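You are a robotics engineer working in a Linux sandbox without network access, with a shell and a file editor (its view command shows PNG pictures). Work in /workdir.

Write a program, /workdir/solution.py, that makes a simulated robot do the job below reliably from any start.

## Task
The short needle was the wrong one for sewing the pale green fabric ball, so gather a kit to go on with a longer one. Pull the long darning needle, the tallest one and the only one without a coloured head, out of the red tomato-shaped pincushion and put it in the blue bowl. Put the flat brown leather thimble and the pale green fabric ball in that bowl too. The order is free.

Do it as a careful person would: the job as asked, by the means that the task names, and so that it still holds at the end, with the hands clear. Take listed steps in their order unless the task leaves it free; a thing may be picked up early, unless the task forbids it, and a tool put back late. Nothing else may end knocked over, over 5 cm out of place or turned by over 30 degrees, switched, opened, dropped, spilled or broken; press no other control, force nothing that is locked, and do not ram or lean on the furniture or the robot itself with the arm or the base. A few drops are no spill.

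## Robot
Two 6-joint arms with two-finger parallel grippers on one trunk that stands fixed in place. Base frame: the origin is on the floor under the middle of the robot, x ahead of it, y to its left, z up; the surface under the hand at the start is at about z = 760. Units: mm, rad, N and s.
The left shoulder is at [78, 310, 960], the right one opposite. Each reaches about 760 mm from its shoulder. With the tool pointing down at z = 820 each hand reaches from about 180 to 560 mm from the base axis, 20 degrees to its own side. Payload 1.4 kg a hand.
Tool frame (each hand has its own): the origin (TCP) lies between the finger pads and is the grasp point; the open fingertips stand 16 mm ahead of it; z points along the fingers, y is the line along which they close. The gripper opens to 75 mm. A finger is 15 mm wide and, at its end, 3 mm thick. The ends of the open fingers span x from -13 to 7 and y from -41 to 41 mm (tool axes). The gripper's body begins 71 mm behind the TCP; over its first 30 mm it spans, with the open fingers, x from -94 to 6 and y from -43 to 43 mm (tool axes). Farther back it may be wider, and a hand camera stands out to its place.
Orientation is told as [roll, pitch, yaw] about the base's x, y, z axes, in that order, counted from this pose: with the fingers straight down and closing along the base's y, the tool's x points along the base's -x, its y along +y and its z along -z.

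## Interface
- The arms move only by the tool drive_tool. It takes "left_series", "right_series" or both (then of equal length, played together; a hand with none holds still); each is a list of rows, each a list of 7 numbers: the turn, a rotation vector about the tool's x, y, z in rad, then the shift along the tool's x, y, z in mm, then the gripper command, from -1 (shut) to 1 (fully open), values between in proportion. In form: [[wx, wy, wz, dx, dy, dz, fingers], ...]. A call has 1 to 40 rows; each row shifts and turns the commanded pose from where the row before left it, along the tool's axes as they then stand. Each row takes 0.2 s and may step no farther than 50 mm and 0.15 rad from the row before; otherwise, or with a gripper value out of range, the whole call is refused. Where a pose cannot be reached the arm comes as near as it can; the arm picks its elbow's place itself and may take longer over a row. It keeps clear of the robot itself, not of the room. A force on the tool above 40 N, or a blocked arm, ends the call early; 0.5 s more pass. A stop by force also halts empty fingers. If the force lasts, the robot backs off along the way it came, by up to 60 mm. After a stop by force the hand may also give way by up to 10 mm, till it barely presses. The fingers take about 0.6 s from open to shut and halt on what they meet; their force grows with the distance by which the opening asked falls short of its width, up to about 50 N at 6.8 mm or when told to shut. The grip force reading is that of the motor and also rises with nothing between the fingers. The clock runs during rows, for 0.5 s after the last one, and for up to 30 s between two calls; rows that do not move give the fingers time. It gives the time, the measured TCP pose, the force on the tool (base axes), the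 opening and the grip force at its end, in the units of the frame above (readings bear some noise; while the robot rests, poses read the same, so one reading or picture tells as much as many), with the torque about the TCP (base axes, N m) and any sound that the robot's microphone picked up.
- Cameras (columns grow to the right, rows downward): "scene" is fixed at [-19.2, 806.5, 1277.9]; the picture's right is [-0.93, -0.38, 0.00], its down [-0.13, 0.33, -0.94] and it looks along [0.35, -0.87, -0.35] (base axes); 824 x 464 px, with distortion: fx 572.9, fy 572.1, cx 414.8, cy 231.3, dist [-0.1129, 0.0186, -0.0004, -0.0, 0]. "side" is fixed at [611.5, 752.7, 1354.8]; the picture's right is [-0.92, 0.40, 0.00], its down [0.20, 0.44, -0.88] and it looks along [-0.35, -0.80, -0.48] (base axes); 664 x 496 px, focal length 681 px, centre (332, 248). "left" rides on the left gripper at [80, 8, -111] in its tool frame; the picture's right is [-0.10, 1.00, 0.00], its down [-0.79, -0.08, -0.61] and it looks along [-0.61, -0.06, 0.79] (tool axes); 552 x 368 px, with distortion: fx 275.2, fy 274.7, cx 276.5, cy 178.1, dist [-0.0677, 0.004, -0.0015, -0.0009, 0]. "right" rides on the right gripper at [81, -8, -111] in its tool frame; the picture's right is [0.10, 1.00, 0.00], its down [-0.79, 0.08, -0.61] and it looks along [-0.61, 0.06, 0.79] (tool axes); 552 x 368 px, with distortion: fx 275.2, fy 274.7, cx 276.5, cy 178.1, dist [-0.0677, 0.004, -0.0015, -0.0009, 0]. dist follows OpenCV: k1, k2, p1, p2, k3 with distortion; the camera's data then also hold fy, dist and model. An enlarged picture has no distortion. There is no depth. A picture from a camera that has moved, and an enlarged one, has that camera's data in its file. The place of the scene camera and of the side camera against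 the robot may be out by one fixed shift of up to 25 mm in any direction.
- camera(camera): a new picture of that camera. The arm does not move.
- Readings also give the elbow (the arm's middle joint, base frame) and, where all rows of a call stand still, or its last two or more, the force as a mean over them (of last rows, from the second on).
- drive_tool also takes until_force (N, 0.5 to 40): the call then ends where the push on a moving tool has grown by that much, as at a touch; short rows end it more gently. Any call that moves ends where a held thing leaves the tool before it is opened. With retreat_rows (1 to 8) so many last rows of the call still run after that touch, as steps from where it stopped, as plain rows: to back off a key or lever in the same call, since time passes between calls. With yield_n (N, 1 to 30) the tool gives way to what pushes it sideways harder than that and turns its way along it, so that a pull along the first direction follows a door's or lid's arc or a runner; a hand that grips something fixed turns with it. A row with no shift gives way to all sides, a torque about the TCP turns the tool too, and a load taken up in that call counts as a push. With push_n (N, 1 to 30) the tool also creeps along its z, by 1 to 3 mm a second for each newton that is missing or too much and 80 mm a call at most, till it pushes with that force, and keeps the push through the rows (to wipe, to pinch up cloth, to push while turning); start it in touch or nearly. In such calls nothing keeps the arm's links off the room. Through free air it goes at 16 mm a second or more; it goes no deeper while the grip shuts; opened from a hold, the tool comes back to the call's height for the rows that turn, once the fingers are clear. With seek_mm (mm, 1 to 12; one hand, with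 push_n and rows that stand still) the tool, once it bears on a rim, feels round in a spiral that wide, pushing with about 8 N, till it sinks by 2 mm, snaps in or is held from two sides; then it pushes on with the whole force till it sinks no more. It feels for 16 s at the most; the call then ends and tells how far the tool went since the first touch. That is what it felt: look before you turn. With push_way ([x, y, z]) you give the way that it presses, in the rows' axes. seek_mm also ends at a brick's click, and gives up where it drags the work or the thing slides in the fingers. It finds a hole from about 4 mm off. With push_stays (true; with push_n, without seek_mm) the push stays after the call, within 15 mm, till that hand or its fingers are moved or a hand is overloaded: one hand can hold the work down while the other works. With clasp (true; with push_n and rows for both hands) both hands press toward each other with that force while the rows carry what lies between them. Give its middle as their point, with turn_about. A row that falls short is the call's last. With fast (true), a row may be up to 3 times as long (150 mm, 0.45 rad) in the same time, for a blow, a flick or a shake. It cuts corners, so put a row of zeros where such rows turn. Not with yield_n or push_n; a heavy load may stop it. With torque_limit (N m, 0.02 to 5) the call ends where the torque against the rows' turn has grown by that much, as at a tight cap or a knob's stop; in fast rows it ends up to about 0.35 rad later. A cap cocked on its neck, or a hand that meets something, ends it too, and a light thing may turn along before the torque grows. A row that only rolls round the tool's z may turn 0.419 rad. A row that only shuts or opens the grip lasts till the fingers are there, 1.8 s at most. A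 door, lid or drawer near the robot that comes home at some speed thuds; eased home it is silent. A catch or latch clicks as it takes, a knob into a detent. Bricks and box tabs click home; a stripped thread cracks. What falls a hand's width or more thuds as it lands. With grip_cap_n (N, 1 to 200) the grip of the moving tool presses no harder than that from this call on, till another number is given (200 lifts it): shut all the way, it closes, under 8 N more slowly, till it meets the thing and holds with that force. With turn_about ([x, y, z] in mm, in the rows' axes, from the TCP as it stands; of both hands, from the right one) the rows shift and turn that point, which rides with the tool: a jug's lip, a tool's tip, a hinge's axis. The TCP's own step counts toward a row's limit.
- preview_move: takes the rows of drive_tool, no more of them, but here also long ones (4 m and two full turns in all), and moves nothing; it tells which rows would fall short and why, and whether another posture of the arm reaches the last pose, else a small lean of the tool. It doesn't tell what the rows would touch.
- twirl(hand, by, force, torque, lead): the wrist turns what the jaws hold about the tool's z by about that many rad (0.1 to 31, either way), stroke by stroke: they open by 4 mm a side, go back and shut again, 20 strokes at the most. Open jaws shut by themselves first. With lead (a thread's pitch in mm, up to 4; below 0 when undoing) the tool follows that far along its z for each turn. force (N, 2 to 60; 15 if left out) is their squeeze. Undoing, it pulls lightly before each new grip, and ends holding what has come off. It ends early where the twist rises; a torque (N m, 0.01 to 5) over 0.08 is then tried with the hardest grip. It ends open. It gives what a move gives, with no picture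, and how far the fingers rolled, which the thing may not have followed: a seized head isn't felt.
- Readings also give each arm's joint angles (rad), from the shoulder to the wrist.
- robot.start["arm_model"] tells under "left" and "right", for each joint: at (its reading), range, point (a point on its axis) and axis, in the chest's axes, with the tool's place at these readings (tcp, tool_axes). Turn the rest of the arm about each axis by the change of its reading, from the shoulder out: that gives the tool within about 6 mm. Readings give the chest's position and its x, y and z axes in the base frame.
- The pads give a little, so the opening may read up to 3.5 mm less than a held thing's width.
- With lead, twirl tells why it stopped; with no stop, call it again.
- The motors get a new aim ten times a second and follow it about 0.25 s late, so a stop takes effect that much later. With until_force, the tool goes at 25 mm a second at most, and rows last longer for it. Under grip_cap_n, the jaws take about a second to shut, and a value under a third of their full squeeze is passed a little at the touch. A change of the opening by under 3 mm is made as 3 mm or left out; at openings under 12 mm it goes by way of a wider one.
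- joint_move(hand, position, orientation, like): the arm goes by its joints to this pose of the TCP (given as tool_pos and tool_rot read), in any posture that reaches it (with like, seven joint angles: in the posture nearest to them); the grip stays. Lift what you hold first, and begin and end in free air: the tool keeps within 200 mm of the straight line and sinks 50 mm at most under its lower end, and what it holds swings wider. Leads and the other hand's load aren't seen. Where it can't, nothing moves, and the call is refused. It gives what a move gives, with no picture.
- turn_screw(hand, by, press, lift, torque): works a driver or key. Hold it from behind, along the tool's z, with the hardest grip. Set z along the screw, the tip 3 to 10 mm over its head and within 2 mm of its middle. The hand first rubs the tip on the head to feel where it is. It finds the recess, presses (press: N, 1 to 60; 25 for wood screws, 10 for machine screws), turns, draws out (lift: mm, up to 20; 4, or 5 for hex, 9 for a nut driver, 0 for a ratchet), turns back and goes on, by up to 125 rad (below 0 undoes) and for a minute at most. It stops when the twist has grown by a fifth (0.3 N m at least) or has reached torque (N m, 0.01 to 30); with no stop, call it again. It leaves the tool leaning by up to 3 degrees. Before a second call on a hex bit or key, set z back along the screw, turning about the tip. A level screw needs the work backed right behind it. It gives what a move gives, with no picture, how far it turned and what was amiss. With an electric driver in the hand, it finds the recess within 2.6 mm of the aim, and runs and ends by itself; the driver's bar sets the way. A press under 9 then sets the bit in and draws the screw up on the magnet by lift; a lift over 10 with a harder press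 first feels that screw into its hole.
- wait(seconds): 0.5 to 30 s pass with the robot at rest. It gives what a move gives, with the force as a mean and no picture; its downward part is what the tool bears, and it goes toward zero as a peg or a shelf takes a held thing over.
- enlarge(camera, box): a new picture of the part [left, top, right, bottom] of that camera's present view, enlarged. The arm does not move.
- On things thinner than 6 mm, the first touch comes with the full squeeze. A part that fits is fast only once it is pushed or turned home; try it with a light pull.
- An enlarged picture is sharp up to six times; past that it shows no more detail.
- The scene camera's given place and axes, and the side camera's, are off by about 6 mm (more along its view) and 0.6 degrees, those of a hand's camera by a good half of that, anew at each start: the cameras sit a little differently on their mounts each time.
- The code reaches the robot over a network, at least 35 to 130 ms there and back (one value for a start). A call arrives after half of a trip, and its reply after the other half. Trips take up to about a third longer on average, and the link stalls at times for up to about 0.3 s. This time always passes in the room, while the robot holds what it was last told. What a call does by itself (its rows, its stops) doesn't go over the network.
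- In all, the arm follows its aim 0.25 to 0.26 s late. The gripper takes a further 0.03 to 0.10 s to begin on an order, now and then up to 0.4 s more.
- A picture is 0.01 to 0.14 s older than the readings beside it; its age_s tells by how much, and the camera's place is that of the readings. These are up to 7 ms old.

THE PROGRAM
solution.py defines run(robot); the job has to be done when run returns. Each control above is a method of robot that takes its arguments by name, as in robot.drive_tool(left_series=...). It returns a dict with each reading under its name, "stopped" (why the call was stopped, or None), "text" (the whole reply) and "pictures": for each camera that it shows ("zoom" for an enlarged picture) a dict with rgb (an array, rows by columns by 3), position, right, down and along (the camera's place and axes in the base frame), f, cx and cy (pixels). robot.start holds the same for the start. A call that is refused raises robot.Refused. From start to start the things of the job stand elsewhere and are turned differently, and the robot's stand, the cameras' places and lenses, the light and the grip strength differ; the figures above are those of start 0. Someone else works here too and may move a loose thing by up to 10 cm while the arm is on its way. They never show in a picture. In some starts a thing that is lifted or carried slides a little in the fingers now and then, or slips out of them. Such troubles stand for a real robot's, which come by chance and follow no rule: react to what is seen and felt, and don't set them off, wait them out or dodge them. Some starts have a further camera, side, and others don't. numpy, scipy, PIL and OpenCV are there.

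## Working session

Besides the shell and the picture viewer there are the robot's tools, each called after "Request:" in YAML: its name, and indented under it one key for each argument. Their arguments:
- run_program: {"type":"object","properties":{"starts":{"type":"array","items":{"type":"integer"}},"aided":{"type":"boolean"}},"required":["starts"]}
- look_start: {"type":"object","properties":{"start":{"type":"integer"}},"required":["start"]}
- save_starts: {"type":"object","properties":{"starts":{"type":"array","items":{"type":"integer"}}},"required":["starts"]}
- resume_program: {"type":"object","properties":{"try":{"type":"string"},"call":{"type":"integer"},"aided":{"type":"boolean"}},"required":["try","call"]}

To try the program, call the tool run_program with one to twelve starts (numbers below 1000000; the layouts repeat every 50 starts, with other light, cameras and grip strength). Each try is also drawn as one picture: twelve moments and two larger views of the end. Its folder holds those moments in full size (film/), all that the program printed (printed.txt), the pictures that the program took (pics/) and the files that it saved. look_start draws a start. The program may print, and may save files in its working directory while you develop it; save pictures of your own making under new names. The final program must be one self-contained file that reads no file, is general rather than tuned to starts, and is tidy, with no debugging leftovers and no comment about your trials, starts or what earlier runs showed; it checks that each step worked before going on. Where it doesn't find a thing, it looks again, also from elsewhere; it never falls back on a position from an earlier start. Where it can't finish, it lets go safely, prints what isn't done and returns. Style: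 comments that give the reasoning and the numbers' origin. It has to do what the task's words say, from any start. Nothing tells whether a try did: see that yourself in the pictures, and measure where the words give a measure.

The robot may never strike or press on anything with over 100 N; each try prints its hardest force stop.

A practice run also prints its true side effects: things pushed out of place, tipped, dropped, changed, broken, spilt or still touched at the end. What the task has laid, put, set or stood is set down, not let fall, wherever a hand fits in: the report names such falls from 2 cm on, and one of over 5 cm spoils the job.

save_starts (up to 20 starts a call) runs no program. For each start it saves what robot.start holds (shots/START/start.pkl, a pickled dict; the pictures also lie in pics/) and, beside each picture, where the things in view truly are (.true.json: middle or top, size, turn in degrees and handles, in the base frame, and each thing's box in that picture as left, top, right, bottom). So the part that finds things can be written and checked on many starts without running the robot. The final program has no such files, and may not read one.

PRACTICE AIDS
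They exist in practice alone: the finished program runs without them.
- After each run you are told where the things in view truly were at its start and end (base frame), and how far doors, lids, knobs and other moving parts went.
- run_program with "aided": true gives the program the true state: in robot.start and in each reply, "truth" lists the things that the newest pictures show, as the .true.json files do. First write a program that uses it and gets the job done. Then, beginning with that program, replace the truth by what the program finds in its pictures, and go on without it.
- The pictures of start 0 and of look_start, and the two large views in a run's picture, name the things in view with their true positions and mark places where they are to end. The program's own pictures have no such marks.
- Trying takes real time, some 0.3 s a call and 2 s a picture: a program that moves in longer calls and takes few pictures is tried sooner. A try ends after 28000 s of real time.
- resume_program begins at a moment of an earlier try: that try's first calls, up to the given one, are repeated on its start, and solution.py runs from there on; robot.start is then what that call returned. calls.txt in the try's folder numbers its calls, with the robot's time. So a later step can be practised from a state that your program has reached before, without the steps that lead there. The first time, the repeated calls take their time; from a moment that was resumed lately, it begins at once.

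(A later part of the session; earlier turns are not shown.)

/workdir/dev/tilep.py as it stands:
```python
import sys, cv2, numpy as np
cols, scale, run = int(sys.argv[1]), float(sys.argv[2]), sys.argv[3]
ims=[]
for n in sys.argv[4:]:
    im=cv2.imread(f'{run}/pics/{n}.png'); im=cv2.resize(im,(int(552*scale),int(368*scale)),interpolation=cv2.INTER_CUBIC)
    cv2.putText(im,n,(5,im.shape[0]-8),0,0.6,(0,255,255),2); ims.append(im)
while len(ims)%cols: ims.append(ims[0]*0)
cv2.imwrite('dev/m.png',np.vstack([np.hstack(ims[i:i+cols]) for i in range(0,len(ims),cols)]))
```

View /workdir/dev/m37.png

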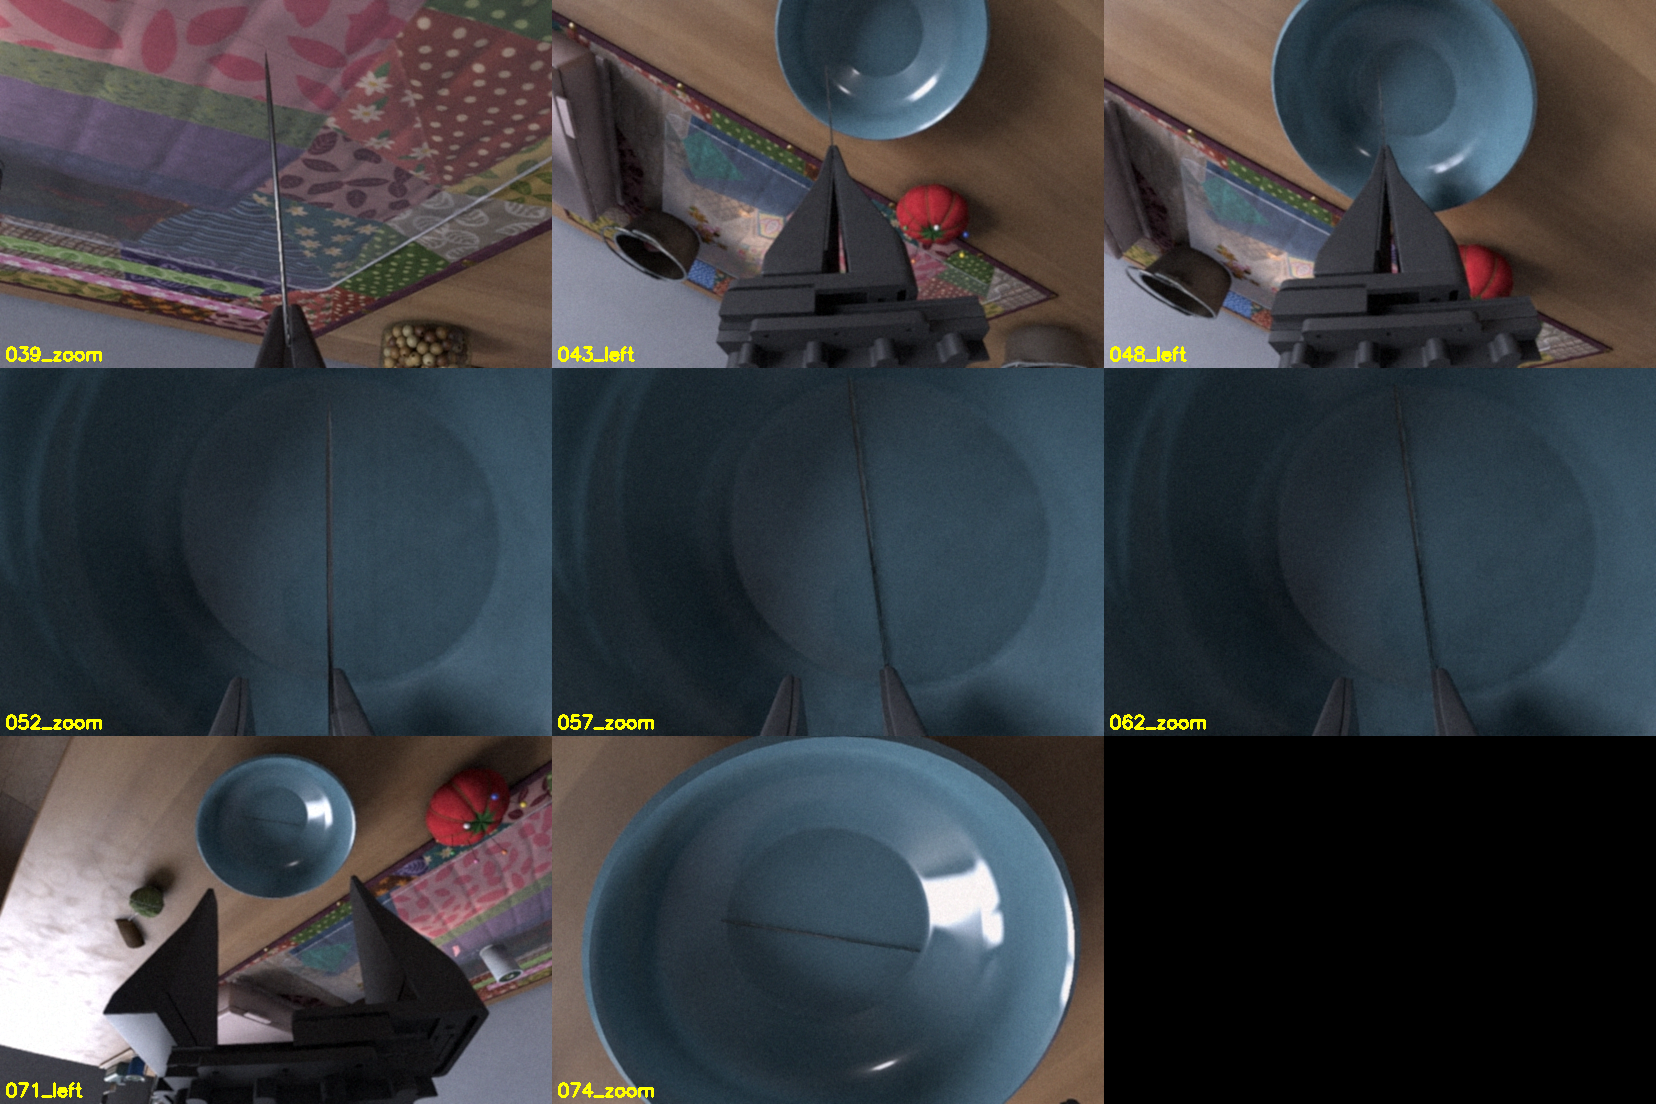

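View /workdir/dev/m.png

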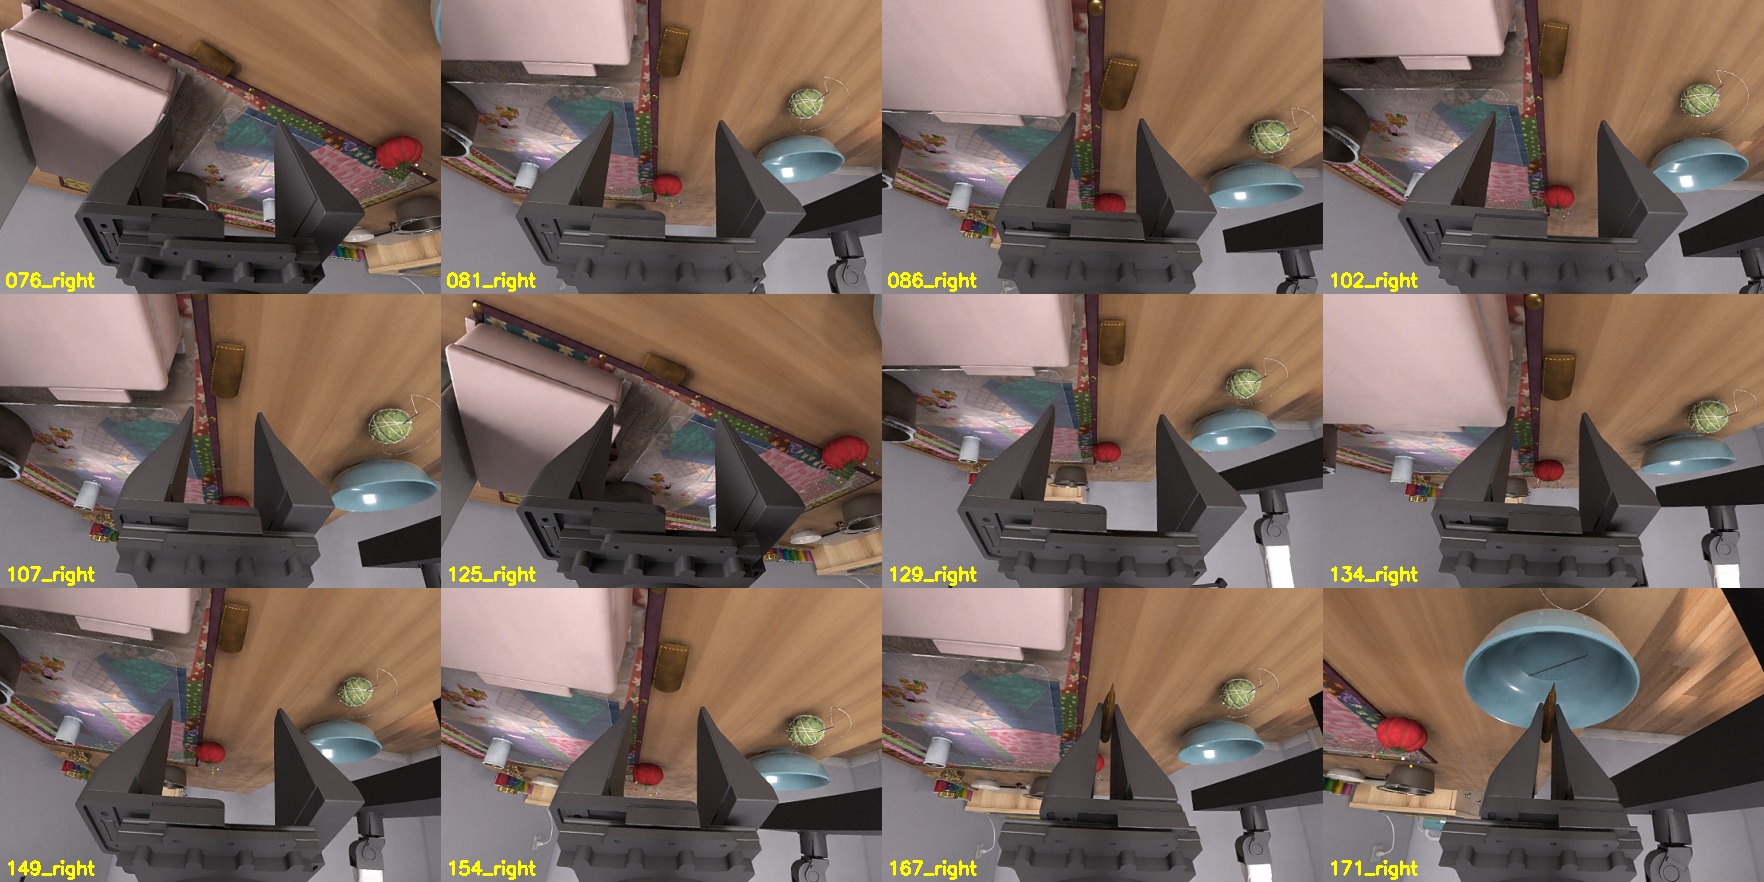

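Request:
run_program:
  starts: [40,41,42,43,44,45,46,47,48,49]

```text
start 40: the program ran to its end; ended at 201 s after 137 calls; force stops 0; side effects: long darning needle was let fall 3 cm into its place; picture: runs/042_start40/film.png
truly, at the start (base frame, mm): scrap bowl middle [343.0, -51.0, 782.0], turned 12.0 degrees; leather thimble middle [430.0, -197.0, 766.0], turned 45.0 degrees; fabric ball middle [330.0, -180.0, 775.0], turned -90.0 degrees; pot of finished beads middle [580.0, 415.0, 790.0], turned 10.0 degrees; finished fabric bead middle [580.0, 415.0, 777.0], turned -90.0 degrees; finished fabric bead middle [580.0, 443.0, 777.0], turned -90.0 degrees; finished fabric bead middle [580.0, 386.0, 777.0], turned -90.0 degrees; bail of the pot of finished beads middle [630.0, 424.0, 822.0], turned to -0.0 degrees (shut 0.0, open 165.0); finished fabric bead middle [605.0, 429.0, 777.0], turned -90.0 degrees; finished fabric bead middle [605.0, 401.0, 777.0], turned -90.0 degrees; pincushion middle [470.0, 100.0, 782.0], turned 90.0 degrees; sewing box lid middle [641.0, -331.0, 813.0], turned to -0.0 degrees (shut 0.0, open 93.0); stray fabric scrap middle [634.0, -59.0, 766.0], its own corners [[628.0, -45.0, 766.0], [627.0, -67.0, 766.0], [639.0, -68.0, 766.0], [640.0, -57.0, 766.0]], 100% lying open; finished fabric bead middle [665.0, 515.0, 773.0], turned -90.0 degrees; sewing box middle [642.0, -331.0, 785.0], turned -91.0 degrees
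truly, at the end (base frame, mm): long darning needle middle [339.0, -46.0, 767.0], turned 49.0 degrees; scrap bowl middle [343.0, -51.0, 782.0], turned 12.0 degrees; leather thimble middle [350.0, -55.0, 773.0], turned 41.0 degrees; fabric ball middle [325.0, -44.0, 783.0], turned -122.0 degrees; pot of finished beads middle [580.0, 415.0, 790.0], turned 10.0 degrees; glass-headed pin middle [446.0, 95.0, 804.0], turned 33.0 degrees; bail of the pot of finished beads middle [630.0, 424.0, 822.0], turned to -0.0 degrees (shut 0.0, open 165.0); pincushion middle [464.0, 106.0, 782.0], turned 93.0 degrees; glass-headed pin middle [461.0, 82.0, 802.0], turned 84.0 degrees; glass-headed pin middle [478.0, 92.0, 804.0], turned 136.0 degrees; sewing box lid middle [641.0, -331.0, 813.0], turned to -0.0 degrees (shut 0.0, open 93.0); top drawer of the notions chest middle [681.0, -510.0, 945.0], slid to 0.0 (shut 0.0, open 140.0); sewing box middle [642.0, -331.0, 785.0], turned -91.0 degrees
truly, parts that move: bail of the pot of finished beads turns from 0 (shut) to 165 (open) degrees: -0 at the start, -0 to -0 on the way, -0 at the end; sewing box lid turns from 0 (shut) to 93 (open) degrees: -0 at the start, -0 to -0 on the way, -0 at the end; top drawer of the notions chest slides from 0 (shut) to 140 (open) mm: 0 at the start, 0 to 0 on the way, 0 at the end; lid of the recipe box turns from 0 (shut) to 110 (open) degrees: -0 at the start, -0 to -0 on the way, -0 at the end; second drawer of the notions chest slides from 0 (shut) to 140 (open) mm: 0 at the start, 0 to 0 on the way, 0 at the end
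All three things are in the bowl.

start 41: the program ran to its end; ended at 212 s after 148 calls; force stops 0; side effects: none; picture: runs/042_start41/film.png
truly, at the start (base frame, mm): long darning needle middle [533.0, 119.0, 811.0], turned -124.0 degrees; scrap bowl middle [361.0, -42.0, 782.0], turned 45.0 degrees; leather thimble middle [513.0, -106.0, 766.0], turned -95.0 degrees; fabric ball middle [380.0, -180.0, 775.0], turned -90.0 degrees; finished fabric bead middle [605.0, 429.0, 777.0], turned -90.0 degrees; pot of finished beads middle [630.0, 415.0, 790.0], turned 10.0 degrees; finished fabric bead middle [630.0, 443.0, 777.0], turned -90.0 degrees; finished fabric bead middle [630.0, 415.0, 777.0], turned -90.0 degrees; pincushion middle [520.0, 100.0, 782.0], turned 90.0 degrees; finished fabric bead middle [630.0, 386.0, 777.0], turned -90.0 degrees; finished fabric bead middle [655.0, 429.0, 777.0], turned -90.0 degrees; finished fabric bead middle [655.0, 400.0, 777.0], turned -90.0 degrees; bail of the pot of finished beads middle [680.0, 424.0, 822.0], turned to -0.0 degrees (shut 0.0, open 165.0)
truly, at the end (base frame, mm): long darning needle middle [368.0, -43.0, 767.0], turned -158.0 degrees; scrap bowl middle [361.0, -42.0, 782.0], turned 46.0 degrees; leather thimble middle [361.0, -54.0, 774.0], turned -105.0 degrees; fabric ball middle [338.0, -44.0, 783.0], turned -106.0 degrees; finished fabric bead middle [605.0, 429.0, 777.0], turned -90.0 degrees; pot of finished beads middle [630.0, 415.0, 790.0], turned 10.0 degrees; finished fabric bead middle [630.0, 415.0, 777.0], turned -90.0 degrees; glass-headed pin middle [499.0, 94.0, 804.0], turned 34.0 degrees; finished fabric bead middle [630.0, 443.0, 777.0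], turned -90.0 degrees; pincushion middle [517.0, 105.0, 782.0], turned 94.0 degrees; finished fabric bead middle [655.0, 429.0, 777.0], turned -90.0 degrees; glass-headed pin middle [514.0, 82.0, 802.0], turned 85.0 degrees; bail of the pot of finished beads middle [680.0, 424.0, 822.0], turned to -0.0 degrees (shut 0.0, open 165.0); glass-headed pin middle [531.0, 92.0, 804.0], turned 137.0 degrees
truly, parts that move: bail of the pot of finished beads turns from 0 (shut) to 165 (open) degrees: -0 at the start, -0 to -0 on the way, -0 at the end; sewing box lid turns from 0 (shut) to 93 (open) degrees: -0 at the start, -0 to -0 on the way, -0 at the end
All three things are in the bowl.

start 42: the program ran to its end; ended at 233 s after 160 calls; force stops 0; side effects: leather thimble was let fall 4 cm into its place; picture: runs/042_start42/film.png
truly, at the start (base frame, mm): scrap bowl middle [432.0, 142.0, 782.0], turned -115.0 degrees; leather thimble middle [441.0, -146.0, 766.0], turned -64.0 degrees; fabric ball middle [430.0, -80.0, 775.0], turned -90.0 degrees
truly, at the end (base frame, mm): long darning needle middle [426.0, 144.0, 767.0], turned -163.0 degrees; scrap bowl middle [432.0, 142.0, 782.0], turned -115.0 degrees; leather thimble middle [441.0, 129.0, 771.0], turned -6.0 degrees; fabric ball middle [418.0, 159.0, 782.0], turned -63.0 degrees; threaded needle middle [421.0, 151.0, 788.0], turned 109.0 degrees; glass-headed pin middle [544.0, 211.0, 802.0], turned -18.0 degrees; glass-headed pin middle [559.0, 223.0, 804.0], turned -70.0 degrees; pincushion middle [567.0, 203.0, 782.0], turned 93.0 degrees
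truly, parts that move: sewing box lid turns from 0 (shut) to 93 (open) degrees: -0 at the start, -0 to -0 on the way, -0 at the end
thimble, attempt 1: the thimble is not in the fingers
All three things are in the bowl.

start 43: the program ran to its end; ended at 213 s after 150 calls; force stops 0; side effects: none; picture: runs/042_start43/film.png
truly, at the start (base frame, mm): scrap bowl middle [423.0, -34.0, 782.0], turned 63.0 degrees; leather thimble middle [448.0, -213.0, 766.0], turned -136.0 degrees; fabric ball middle [380.0, -180.0, 775.0], turned -90.0 degrees; finished fabric bead middle [605.0, 429.0, 777.0], turned -90.0 degrees; finished fabric bead middle [605.0, 401.0, 777.0], turned -90.0 degrees; pot of finished beads middle [630.0, 415.0, 790.0], turned 10.0 degrees; finished fabric bead middle [630.0, 415.0, 777.0], turned -90.0 degrees; finished fabric bead middle [630.0, 443.0, 777.0], turned -90.0 degrees; pincushion middle [520.0, 100.0, 782.0], turned 90.0 degrees; finished fabric bead middle [630.0, 386.0, 777.0], turned -90.0 degrees; finished fabric bead middle [655.0, 429.0, 777.0], turned -90.0 degrees; finished fabric bead middle [655.0, 400.0, 777.0], turned -90.0 degrees; bail of the pot of finished beads middle [680.0, 424.0, 822.0], turned to -0.0 degrees (shut 0.0, open 165.0)
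truly, at the end (base frame, mm): long darning needle middle [426.0, -37.0, 767.0], turned -148.0 degrees; scrap bowl middle [424.0, -34.0, 782.0], turned 65.0 degrees; leather thimble middle [425.0, -44.0, 774.0], turned -126.0 degrees; fabric ball middle [399.0, -22.0, 784.0], turned -108.0 degrees; finished fabric bead middle [605.0, 401.0, 777.0], turned -90.0 degrees; finished fabric bead middle [605.0, 429.0, 777.0], turned -90.0 degrees; glass-headed pin middle [494.0, 118.0, 802.0], turned -21.0 degrees; pot of finished beads middle [630.0, 415.0, 790.0], turned 10.0 degrees; glass-headed pin middle [498.0, 99.0, 804.0], turned 30.0 degrees; finished fabric bead middle [630.0, 415.0, 777.0], turned -90.0 degrees; finished fabric bead middle [630.0, 443.0, 777.0], turned -90.0 degrees; pincushion middle [516.0, 109.0, 782.0], turned 90.0 degrees; glass-headed pin middle [539.0, 111.0, 802.0], turned -175.0 degrees; glass-headed pin middle [513.0, 86.0, 802.0], turned 82.0 degrees; finished fabric bead middle [655.0, 400.0, 777.0], turned -90.0 degrees; finished fabric bead middle [655.0, 429.0, 777.0], turned -90.0 degrees
truly, parts that move: bail of the pot of finished beads turns from 0 (shut) to 165 (open) degrees: -0 at the start, -0 to -0 on the way, -0 at the end; sewing box lid turns from 0 (shut) to 93 (open) degrees: -0 at the start, -0 to -0 on the way, -0 at the end
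All three things are in the bowl.

start 44: the program ran to its end; ended at 206 s after 145 calls; force stops 0; side effects: none; picture: runs/042_start44/film.png
truly, at the start (base frame, mm): long darning needle middle [583.0, 169.0, 811.0], turned -124.0 degrees; scrap bowl middle [406.0, 22.0, 782.0], turned 52.0 degrees; leather thimble middle [457.0, -186.0, 766.0], turned 70.0 degrees; fabric ball middle [430.0, -130.0, 775.0], turned -90.0 degrees; finished fabric bead middle [655.0, 451.0, 777.0], turned -90.0 degrees; finished fabric bead middle [655.0, 479.0, 777.0], turned -90.0 degrees
truly, at the end (base frame, mm): long darning needle middle [410.0, 19.0, 767.0], turned -140.0 degrees; scrap bowl middle [406.0, 22.0, 782.0], turned 52.0 degrees; leather thimble middle [404.0, 26.0, 774.0], turned 75.0 degrees; fabric ball middle [428.0, 24.0, 783.0], turned -177.0 degrees; glass-headed pin middle [540.0, 166.0, 802.0], turned -28.0 degrees; glass-headed pin middle [557.0, 175.0, 804.0], turned -79.0 degrees; glass-headed pin middle [542.0, 147.0, 804.0], turned 24.0 degrees; glass-headed pin middle [555.0, 133.0, 802.0], turned 75.0 degrees; pincushion middle [561.0, 155.0, 782.0], turned 83.0 degrees; glass-headed pin middle [584.0, 154.0, 802.0], turned 178.0 degrees; glass-headed pin middle [573.0, 139.0, 804.0], turned 126.0 degrees; finished fabric bead middle [655.0, 451.0, 777.0], turned -90.0 degrees; finished fabric bead middle [655.0, 479.0, 777.0], turned -90.0 degrees
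truly, parts that move: sewing box lid turns from 0 (shut) to 93 (open) degrees: -0 at the start, -0 to -0 on the way, -0 at the end
All three things are in the bowl.

start 45: the program ran to its end; ended at 778 s after 652 calls; force stops 0; side effects: scrap bowl was pushed out of place; picture: runs/042_start45/film.png
truly, at the start (base frame, mm): scrap bowl middle [204.0, 221.0, 793.0], turned 68.0 degrees; leather thimble middle [392.0, 153.0, 766.0], turned 149.0 degrees; fabric ball middle [325.0, 141.0, 775.0], turned -45.0 degrees; glass-headed pin middle [240.0, 420.0, 802.0], turned 126.0 degrees; glass-headed pin middle [221.0, 419.0, 804.0], turned 75.0 degrees; glass-headed pin middle [247.0, 438.0, 804.0], turned 178.0 degrees; pincushion middle [227.0, 439.0, 782.0], turned 135.0 degrees; glass-headed pin middle [242.0, 456.0, 802.0], turned -131.0 degrees; stray fabric scrap middle [455.0, 441.0, 766.0], its own corners [[440.0, 448.0, 766.0], [456.0, 431.0, 766.0], [465.0, 439.0, 766.0], [458.0, 448.0, 766.0]], 100% lying open; frosted craft mat middle [413.0, 555.0, 765.0], turned -45.0 degrees; fabric scrap middle [535.0, 427.0, 766.0], its own corners [[529.0, 429.0, 766.0], [534.0, 420.0, 766.0], [541.0, 423.0, 766.0], [534.0, 435.0, 767.0]], 100% lying open; stray fabric scrap middle [448.0, 556.0, 766.0], its own corners [[437.0, 552.0, 766.0], [439.0, 545.0, 766.0], [465.0, 564.0, 766.0], [451.0, 563.0, 766.0]], 100% lying open; fabric scrap middle [544.0, 440.0, 766.0], its own corners [[534.0, 437.0, 767.0], [538.0, 429.0, 766.0], [553.0, 442.0, 766.0], [551.0, 452.0, 766.0]], 100% lying open; fabric scrap middle [540.0, 467.0, 766.0], its own corners [[529.0, 474.0, 766.0], [544.0, 457.0, 766.0], [547.0, 460.0, 766.0], [540.0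, 479.0, 767.0]], 100% lying open; thread spool middle [451.0, 619.0, 791.0], turned 179.0 degrees; small aluminium pot middle [620.0, 471.0, 796.0], turned -40.0 degrees
truly, at the end (base frame, mm): long darning needle middle [222.0, 461.0, 811.0], turned -79.0 degrees; scrap bowl middle [243.0, 240.0, 782.0], turned 107.0 degrees; leather thimble middle [262.0, 258.0, 793.0], turned -134.0 degrees; fabric ball middle [247.0, 244.0, 783.0], turned -36.0 degrees; glass-headed pin middle [240.0, 420.0, 802.0], turned 126.0 degrees; glass-headed pin middle [247.0, 438.0, 804.0], turned 178.0 degrees; glass-headed pin middle [221.0, 419.0, 804.0], turned 75.0 degrees; glass-headed pin middle [242.0, 456.0, 802.0], turned -131.0 degrees; glass-headed pin middle [205.0, 429.0, 802.0], turned 24.0 degrees; glass-headed pin middle [208.0, 448.0, 804.0], turned -28.0 degrees; pincushion middle [227.0, 439.0, 782.0], turned 135.0 degrees; stray fabric scrap middle [455.0, 441.0, 766.0], its own corners [[440.0, 448.0, 766.0], [456.0, 431.0, 766.0], [465.0, 439.0, 766.0], [458.0, 448.0, 766.0]], 100% lying open; frosted craft mat middle [413.0, 555.0, 765.0], turned -45.0 degrees; fabric scrap middle [535.0, 427.0, 766.0], its own corners [[529.0, 429.0, 766.0], [534.0, 420.0, 766.0], [541.0, 423.0, 766.0], [534.0, 435.0, 767.0]], 100% lying open; stray fabric scrap middle [512.0, 525.0, 766.0], its own corners [[506.0, 521.0, 766.0], [515.0, 520.0, 766.0], [517.0, 527.0, 767.0], [508.0, 532.0, 766.0]], 100% lying open; fabric scrap middle [541.0, 448.0, 766.0], its own corners [[531.0, 445.0, 766.0], [536.0, 435.0, 766.0], [552.0, 451.0, 766.0], [545.0, 460.0, 766.0]], 100% lying open
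truly, parts that move: bail of the small aluminium pot turns from 0 (shut) to 165 (open) degrees: -0 at the start, -0 to -0 on the way, -0 at the end; sewing box lid turns from 0 (shut) to 93 (open) degrees: -0 at the start, -0 to -0 on the way, -0 at the end; top drawer of the notions chest slides from 0 (shut) to 140 (open) mm: 0 at the start, 0 to 0 on the way, 0 at the end; lid of the recipe box turns from 0 (shut) to 110 (open) degrees: -0 at the start, -0 to -0 on the way, -0 at the end; second drawer of the notions chest slides from 0 (shut) to 140 (open) mm: 0 at the start, 0 to 0 on the way, 0 at the end; third drawer of the notions chest slides from 0 (shut) to 140 (open) mm: 0 at the start, 0 to 0 on the way, 0 at the end; bottom drawer of the notions chest slides from 0 (shut) to 140 (open) mm: 0 at the start, 0 to 0 on the way, 0 at the end; bail of the pot of finished beads turns from 0 (shut) to 165 (open) degrees: -0 at the start, -0 to -0 on the way, -0 at the end
solution.py:79: RuntimeWarning: invalid value encountered in divide
  return v / np.linalg.norm(v, axis=-1, keepdims=True)
needle, attempt 1: the pincushion is nowhere to be seen
needle, attempt 2: the needle is out of reach
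needle, attempt 3: the needle is out of reach
needle, attempt 4: the needle is out of reach
needle, attempt 5: the needle is out of reach
needle, attempt 6: the needle is out of reach
thimble, attempt 1: the bowl is nowhere to be seen
thimble, attempt 2: the bowl is nowhere to be seen
ball, attempt 1: it does not show in the bowl
needle, attempt 1: the needle is out of reach
needle, attempt 2: the needle is out of reach
needle, attempt 3: the needle is out of reach
needle, attempt 4: the needle is out of reach
needle, attempt 5: the needle is out of reach
needle, attempt 6: the needle is out of reach
Not in the bowl: needle.

start 46: the program ran to its end; ended at 209 s after 141 calls; force stops 0; side effects: none; picture: runs/042_start46/film.png
truly, at the start (base frame, mm): long darning needle middle [533.0, 169.0, 811.0], turned -124.0 degrees; scrap bowl middle [451.0, 3.0, 782.0], turned 99.0 degrees; leather thimble middle [401.0, -248.0, 766.0], turned -24.0 degrees; fabric ball middle [380.0, -130.0, 775.0], turned -90.0 degrees; pot of finished beads middle [630.0, 465.0, 790.0], turned 10.0 degrees; finished fabric bead middle [630.0, 436.0, 777.0], turned -90.0 degrees; finished fabric bead middle [630.0, 465.0, 777.0], turned -90.0 degrees; sewing box lid middle [692.0, -281.0, 813.0], turned to -0.0 degrees (shut 0.0, open 93.0); finished fabric bead middle [630.0, 493.0, 777.0], turned -90.0 degrees; pincushion middle [520.0, 150.0, 782.0], turned 90.0 degrees; finished fabric bead middle [655.0, 451.0, 777.0], turned -90.0 degrees; sewing box middle [692.0, -281.0, 785.0], turned -91.0 degrees; finished fabric bead middle [655.0, 479.0, 777.0], turned -90.0 degrees; bail of the pot of finished beads middle [680.0, 474.0, 822.0], turned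 to -0.0 degrees (shut 0.0, open 165.0)
truly, at the end (base frame, mm): long darning needle middle [455.0, 9.0, 767.0], turned -108.0 degrees; scrap bowl middle [451.0, 3.0, 782.0], turned 99.0 degrees; leather thimble middle [467.0, -1.0, 776.0], turned -19.0 degrees; fabric ball middle [428.0, -1.0, 783.0], turned -90.0 degrees; glass-headed pin middle [493.0, 161.0, 802.0], turned -17.0 degrees; glass-headed pin middle [508.0, 173.0, 804.0], turned -68.0 degrees; glass-headed pin middle [498.0, 142.0, 804.0], turned 35.0 degrees; glass-headed pin middle [538.0, 157.0, 802.0], turned -171.0 degrees; pincushion middle [515.0, 154.0, 782.0], turned 94.0 degrees; glass-headed pin middle [513.0, 130.0, 802.0], turned 86.0 degrees; glass-headed pin middle [530.0, 140.0, 804.0], turned 137.0 degrees
truly, parts that move: sewing box lid turns from 0 (shut) to 93 (open) degrees: -0 at the start, -0 to -0 on the way, -0 at the end; bail of the pot of finished beads turns from 0 (shut) to 165 (open) degrees: -0 at the start, -0 to -0 on the way, -0 at the end; second drawer of the notions chest slides from 0 (shut) to 140 (open) mm: 0 at the start, 0 to 0 on the way, 0 at the end; top drawer of the notions chest slides from 0 (shut) to 140 (open) mm: 0 at the start, 0 to 0 on the way, 0 at the end; third drawer of the notions chest slides from 0 (shut) to 140 (open) mm: 0 at the start, 0 to 0 on the way, 0 at the end; bottom drawer of the notions chest slides from 0 (shut) to 140 (open) mm: 0 at the start, 0 to 0 on the way, 0 at the end
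All three things are in the bowl.

start 47: the program ran to its end; ended at 230 s after 149 calls; force stops 0; side effects: none; picture: runs/042_start47/film.png
truly, at the start (base frame, mm): scrap bowl middle [448.0, 5.0, 782.0], turned 25.0 degrees; leather thimble middle [430.0, -191.0, 766.0], turned 111.0 degrees; fabric ball middle [380.0, -130.0, 775.0], turned -90.0 degrees; pot of finished beads middle [630.0, 465.0, 790.0], turned 10.0 degrees; finished fabric bead middle [630.0, 465.0, 777.0], turned -90.0 degrees; finished fabric bead middle [630.0, 436.0, 777.0], turned -90.0 degrees; finished fabric bead middle [630.0, 493.0, 777.0], turned -90.0 degrees; pincushion middle [520.0, 150.0, 782.0], turned 90.0 degrees; finished fabric bead middle [655.0, 450.0, 777.0], turned -90.0 degrees; finished fabric bead middle [655.0, 479.0, 777.0], turned -90.0 degrees; bail of the pot of finished beads middle [680.0, 474.0, 822.0], turned to -0.0 degrees (shut 0.0, open 165.0)
truly, at the end (base frame, mm): long darning needle middle [442.0, 1.0, 767.0], turned -131.0 degrees; scrap bowl middle [448.0, 5.0, 782.0], turned 25.0 degrees; leather thimble middle [438.0, 17.0, 775.0], turned 104.0 degrees; fabric ball middle [460.0, -15.0, 783.0], turned -173.0 degrees; glass-headed pin middle [493.0, 161.0, 802.0], turned -17.0 degrees; glass-headed pin middle [508.0, 173.0, 804.0], turned -69.0 degrees; glass-headed pin middle [498.0, 143.0, 804.0], turned 34.0 degrees; pincushion middle [516.0, 154.0, 782.0], turned 94.0 degrees; glass-headed pin middle [539.0, 158.0, 802.0], turned -171.0 degrees; glass-headed pin middle [513.0, 131.0, 802.0], turned 86.0 degrees; glass-headed pin middle [530.0, 140.0, 804.0], turned 137.0 degrees
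truly, parts that move: bail of the pot of finished beads turns from 0 (shut) to 165 (open) degrees: -0 at the start, -0 to -0 on the way, -0 at the end; sewing box lid turns from 0 (shut) to 93 (open) degrees: -0 at the start, -0 to -0 on the way, -0 at the end
All three things are in the bowl.

start 48: the program ran to its end; ended at 235 s after 156 calls; force stops 0; side effects: long darning needle was let fall 2 cm into its place; picture: runs/042_start48/film.png
truly, at the start (base frame, mm): scrap bowl middle [410.0, 36.0, 782.0], turned -48.0 degrees; leather thimble middle [472.0, -116.0, 766.0], turned -135.0 degrees; fabric ball middle [380.0, -80.0, 775.0], turned -90.0 degrees; finished fabric bead middle [605.0, 529.0, 777.0], turned -90.0 degrees; sewing box lid middle [692.0, -231.0, 813.0], turned to -0.0 degrees (shut 0.0, open 93.0); pincushion middle [520.0, 200.0, 782.0], turned 90.0 degrees; pot of finished beads middle [630.0, 515.0, 790.0], turned 10.0 degrees; finished fabric bead middle [630.0, 486.0, 777.0], turned -90.0 degrees; finished fabric bead middle [630.0, 515.0, 777.0], turned -90.0 degrees
truly, at the end (base frame, mm): long darning needle middle [408.0, 42.0, 767.0], turned -140.0 degrees; scrap bowl middle [410.0, 36.0, 782.0], turned -48.0 degrees; leather thimble middle [414.0, 31.0, 774.0], turned -123.0 degrees; fabric ball middle [388.0, 29.0, 784.0], turned -84.0 degrees; glass-headed pin middle [490.0, 207.0, 802.0], turned -14.0 degrees; glass-headed pin middle [504.0, 220.0, 804.0], turned -65.0 degrees; glass-headed pin middle [497.0, 189.0, 804.0], turned 37.0 degrees; glass-headed pin middle [512.0, 178.0, 802.0], turned 89.0 degrees; glass-headed pin middle [536.0, 206.0, 802.0], turned -168.0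 degrees; pincushion middle [513.0, 202.0, 782.0], turned 97.0 degrees; glass-headed pin middle [528.0, 189.0, 804.0], turned 140.0 degrees; finished fabric bead middle [605.0, 529.0, 777.0], turned -90.0 degrees; pot of finished beads middle [630.0, 515.0, 790.0], turned 10.0 degrees; finished fabric bead middle [630.0, 543.0, 777.0], turned -90.0 degrees; thread spool middle [618.0, -590.0, 797.0], turned -90.0 degrees
truly, parts that move: sewing box lid turns from 0 (shut) to 93 (open) degrees: -0 at the start, -0 to -0 on the way, -0 at the end
All three things are in the bowl.

start 49: the program ran to its end; ended at 232 s after 151 calls; force stops 0; side effects: none; picture: runs/042_start49/film.png
truly, at the start (base frame, mm): scrap bowl middle [452.0, 68.0, 782.0], turned -144.0 degrees; leather thimble middle [423.0, -147.0, 766.0], turned 73.0 degrees; fabric ball middle [380.0, -80.0, 775.0], turned -90.0 degrees; pot of finished beads middle [630.0, 515.0, 790.0], turned 10.0 degrees; pincushion middle [520.0, 200.0, 782.0], turned 90.0 degrees; sewing box lid middle [692.0, -231.0, 813.0], turned to -0.0 degrees (shut 0.0, open 93.0); finished fabric bead middle [630.0, 486.0, 777.0], turned -90.0 degrees; finished fabric bead middle [630.0, 515.0, 777.0], turned -90.0 degrees; finished fabric bead middle [630.0, 543.0, 777.0], turned -90.0 degrees
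truly, at the end (base frame, mm): long darning needle middle [450.0, 71.0, 767.0], turned -154.0 degrees; scrap bowl middle [452.0, 68.0, 782.0], turned -144.0 degrees; leather thimble middle [457.0, 82.0, 775.0], turned 68.0 degrees; fabric ball middle [461.0, 45.0, 785.0], turned -152.0 degrees; glass-headed pin middle [493.0, 211.0, 802.0], turned -17.0 degrees; glass-headed pin middle [508.0, 223.0, 804.0], turned -68.0 degrees; glass-headed pin middle [498.0, 192.0, 804.0], turned 35.0 degrees; glass-headed pin middle [513.0, 180.0, 802.0], turned 86.0 degrees; pincushion middle [515.0, 204.0, 782.0], turned 95.0 degrees; glass-headed pin middle [538.0, 207.0, 802.0], turned -171.0 degrees; glass-headed pin middle [530.0, 190.0, 804.0], turned 138.0 degrees; pot of finished beads middle [630.0, 515.0, 790.0], turned 10.0 degrees; thread spool middle [618.0, -590.0, 797.0], turned -90.0 degrees
truly, parts that move: sewing box lid turns from 0 (shut) to 93 (open) degrees: -0 at the start, -0 to -0 on the way, -0 at the end; bail of the pot of finished beads turns from 0 (shut) to 165 (open) degrees: -0 at the start, -0 to -0 on the way, -0 at the end; bail of the small aluminium pot turns from 0 (shut) to 165 (open) degrees: -0 at the start, -0 to -0 on the way, -0 at the end
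All three things are in the bowl.
```

View /workdir/runs/042_start45/film.png

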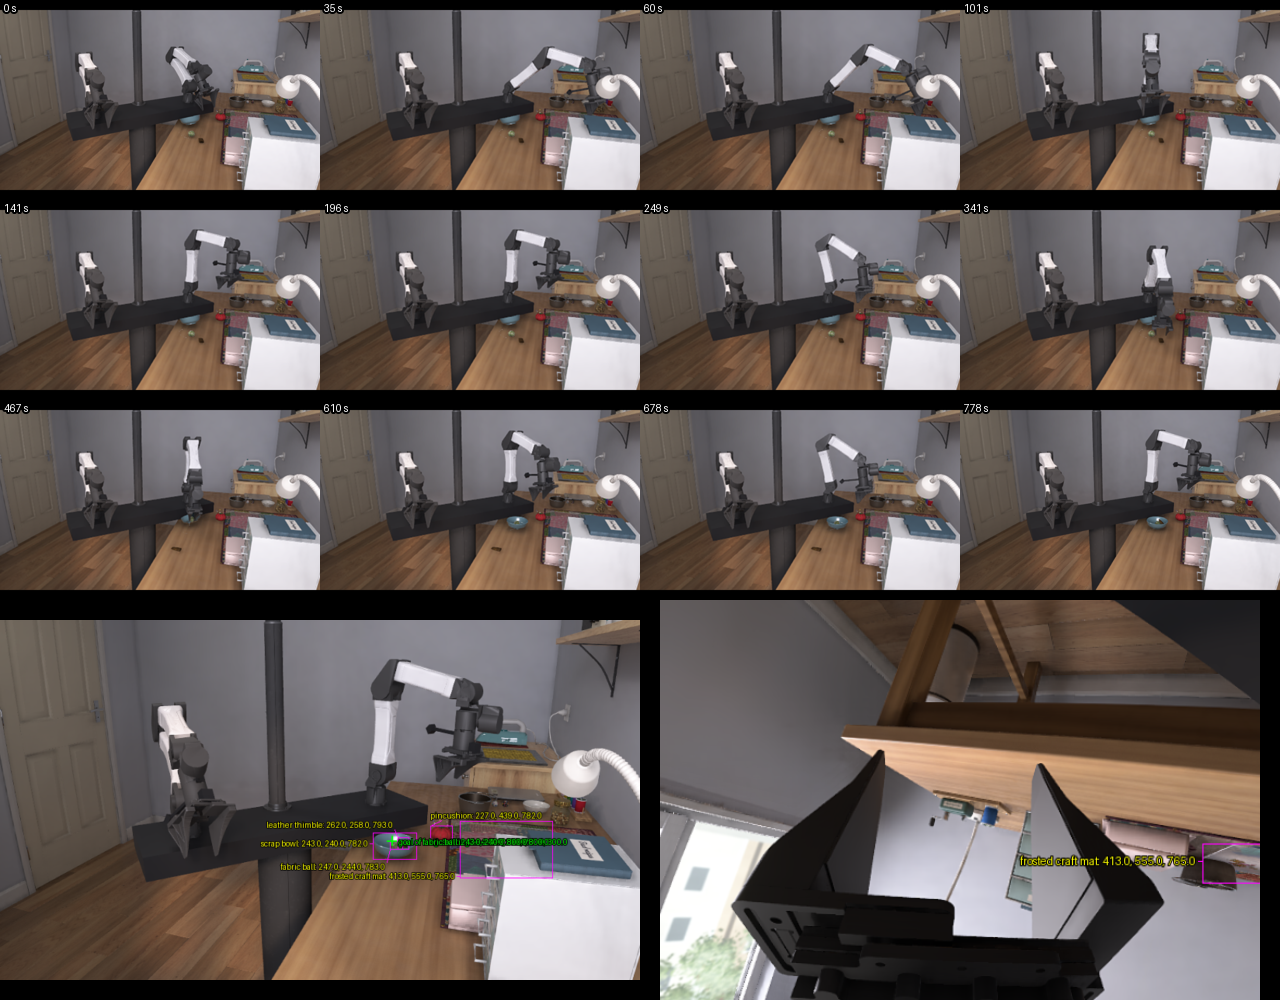

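Request:
look_start:
  start: 45

```text
t: 0.0
left_tool_pos: [244.8, 312.3, 875.5]
left_tool_rot: [0.237, -0.658, -0.372]
left_force: [0.2, -0.6, -0.3]
left_ft_torque: [0.0, -0.02, -0.01]
left_grip_width: 74.9
left_grasp_force: 0.2
left_joint angles: [0.009, -0.894, 0.0, 2.857, 0.485, 1.58, -0.284]
left_elbow: [-125.9, 301.9, 1124.9]
right_tool_pos: [248.2, -312.8, 879.1]
right_tool_rot: [-0.239, -0.675, 0.354]
right_force: [0.2, -0.7, 0.0]
right_ft_torque: [0.0, 0.01, 0.01]
right_grip_width: 74.9
right_grasp_force: 0.0
right_joint angles: [0.009, -0.894, 0.0, 2.85, 0.476, 1.588, -0.267]
right_elbow: [-126.1, -302.0, 1125.1]
chest position: [0.1, 0.2, 960.0]
chest axes: [[1.0, 0.0, 0.0], [0.0, 1.0, 0.0], [0.0, 0.0, 1.0]]
pictures: runs/043_start45/pics/000_scene.png, runs/043_start45/pics/000_right.png, runs/043_start45/pics/000_left.png, runs/043_start45/pics/000_side.png
```

```bash
cd /workdir && python3 - <<'E'
import cv2,numpy as np
d='runs/043_start45/pics/'
ims=[cv2.imread(d+f'000_{n}.png') for n in ('scene','side','left','right')]
H=496
row1=np.hstack([cv2.resize(i,(int(i.shape[1]*H/i.shape[0]),H)) for i in ims[:2]])
row2=np.hstack([cv2.resize(i,(int(i.shape[1]*H/i.shape[0]),H)) for i in ims[2:]])
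W=max(row1.shape[1],row2.shape[1])
pad=lambda r: np.pad(r,((0,0),(0,W-r.shape[1]),(0,0)))
cv2.imwrite('dev/m.png',np.vstack([pad(row1),pad(row2)]))
E
cat runs/043_start45/pics/000_scene.json; ls shots | tr '\n' ' '; ls runs/042_start45/film
```

```text
{"position": [1190.8, -497.1, 1284.6], "right": [0.4777, 0.8785, 0.0], "down": [0.2608, -0.1418, -0.9549], "along": [-0.8389, 0.4561, -0.2969], "f": 572.9, "cx": 414.8, "cy": 231.3, "fy": 572.1, "dist": [-0.1129, 0.0186, -0.0004, -0.0, 0], "model": "radial", "age_s": 0.134}0 1 10 11 12 13 14 15 16 17 18 19 2 20 21 22 23 24 25 26 27 28 29 3 4 5 6 7 8 9 00_0s.png
01_35s.png
02_60s.png
03_101s.png
04_141s.png
05_196s.png
06_249s.png
07_341s.png
08_467s.png
09_610s.png
10_678s.png
11_778s.png
```

View /workdir/dev/m.png

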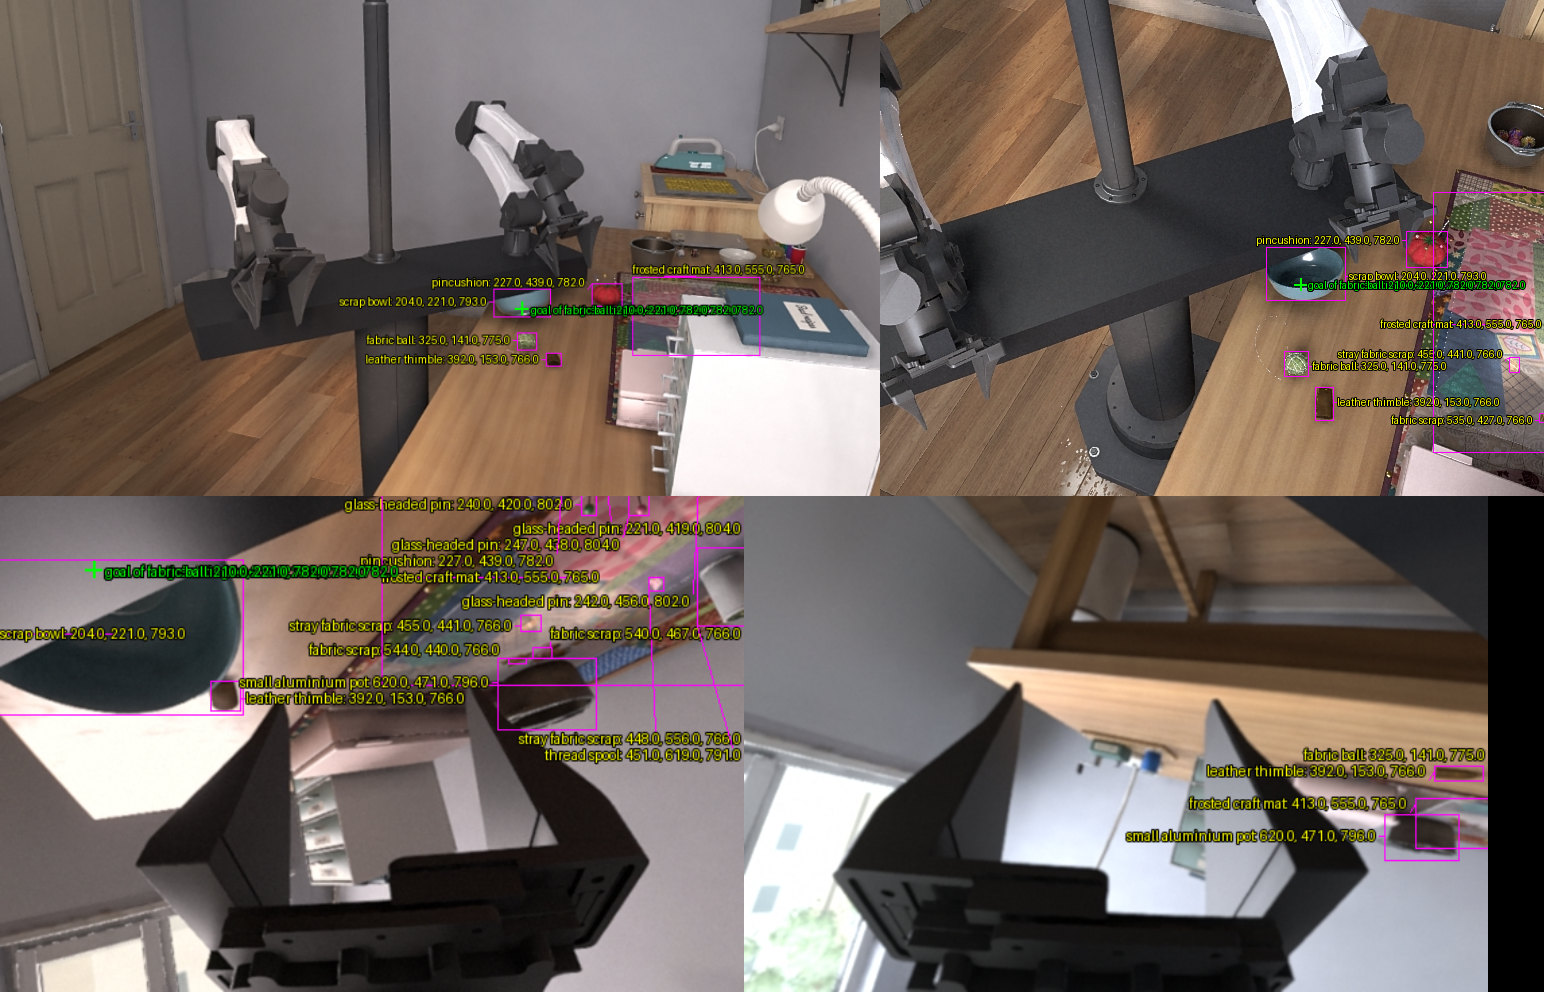

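Request:
save_starts:
  starts: [45,95,145,195,245,295]

```text
shots/45: start.pkl, pics/000_scene.true.json, pics/000_right.true.json, pics/000_left.true.json, pics/000_side.true.json
shots/95: start.pkl, pics/000_scene.true.json, pics/000_right.true.json, pics/000_left.true.json, pics/000_side.true.json
shots/145: start.pkl, pics/000_scene.true.json, pics/000_right.true.json, pics/000_left.true.json, pics/000_side.true.json
shots/195: start.pkl, pics/000_scene.true.json, pics/000_right.true.json, pics/000_left.true.json, pics/000_side.true.json
shots/245: start.pkl, pics/000_scene.true.json, pics/000_right.true.json, pics/000_left.true.json, pics/000_side.true.json
shots/295: start.pkl, pics/000_scene.true.json, pics/000_right.true.json, pics/000_left.true.json, pics/000_side.true.json
```

```bash
cd /workdir && ls runs/042_start45/pics/*.png | xargs -n1 basename | sed 's/.png//' | tr '\n' ' '; python3 dev/tilep.py 4 0.8 runs/042_start45 $(ls runs/042_start45/pics/*.png | xargs -n1 basename | sed 's/.png//' | sed -n 5,28p)
```

```text
000_left 000_right 000_scene 000_side 004_left 007_left 011_left 016_right 019_right 023_right 026_right 029_right 033_right 036_right 040_right 045_left 048_left 052_left 055_left 059_left 063_left 067_left 072_right 075_right 078_right 082_right 085_right 090_left 094_left 097_left 101_left 104_left 108_left 112_left 116_right 120_right 123_right 128_left 131_left 135_left 139_right 143_right 146_right 149_right 153_right 157_left 161_left 164_left 167_left 171_left 176_right 179_right 182_right 187_left 190_left 193_left 198_right 201_right 204_right 207_right 211_right 215_left 218_left 222_left 225_left 228_left 232_left 235_zoom 238_zoom 241_zoom 245_left 248_zoom 251_zoom 254_zoom 258_left 261_zoom 264_zoom 267_zoom 271_left 274_zoom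 277_zoom 280_zoom 284_left 287_zoom 290_zoom 293_zoom 297_left 301_right 304_right 307_right 312_left 316_left 320_left 335_left 339_left 356_left 359_left 363_left 366_left 369_left 373_left 376_left 380_left 384_left 388_left 391_left 394_left 397_left 409_left 413_left 417_left 430_left 433_left 438_left 445_left 448_left 450_left 453_left 455_left 458_left 461_left 466_left 470_left 485_left 490_left 502_left 505_left 510_left 517_left 519_left 522_left 526_right 529_right 532_right 536_left 540_left 543_left 547_right 550_right 553_right 556_right 559_right 563_left 566_left 570_left 573_left 576_left 579_left 582_zoom 585_zoom 588_zoom 591_left 594_zoom 597_zoom 601_zoom 604_left 607_zoom 610_zoom 613_zoom 616_left 619_zoom 622_zoom 625_zoom 629_left 632_zoom 635_zoom 638_zoom 641_left 644_zoom 647_zoom 650_zoom 653_left 657_right 661_right 664_right 668_left 672_left 676_left 689_left 692_left 696_left 702_left 704_left 
```

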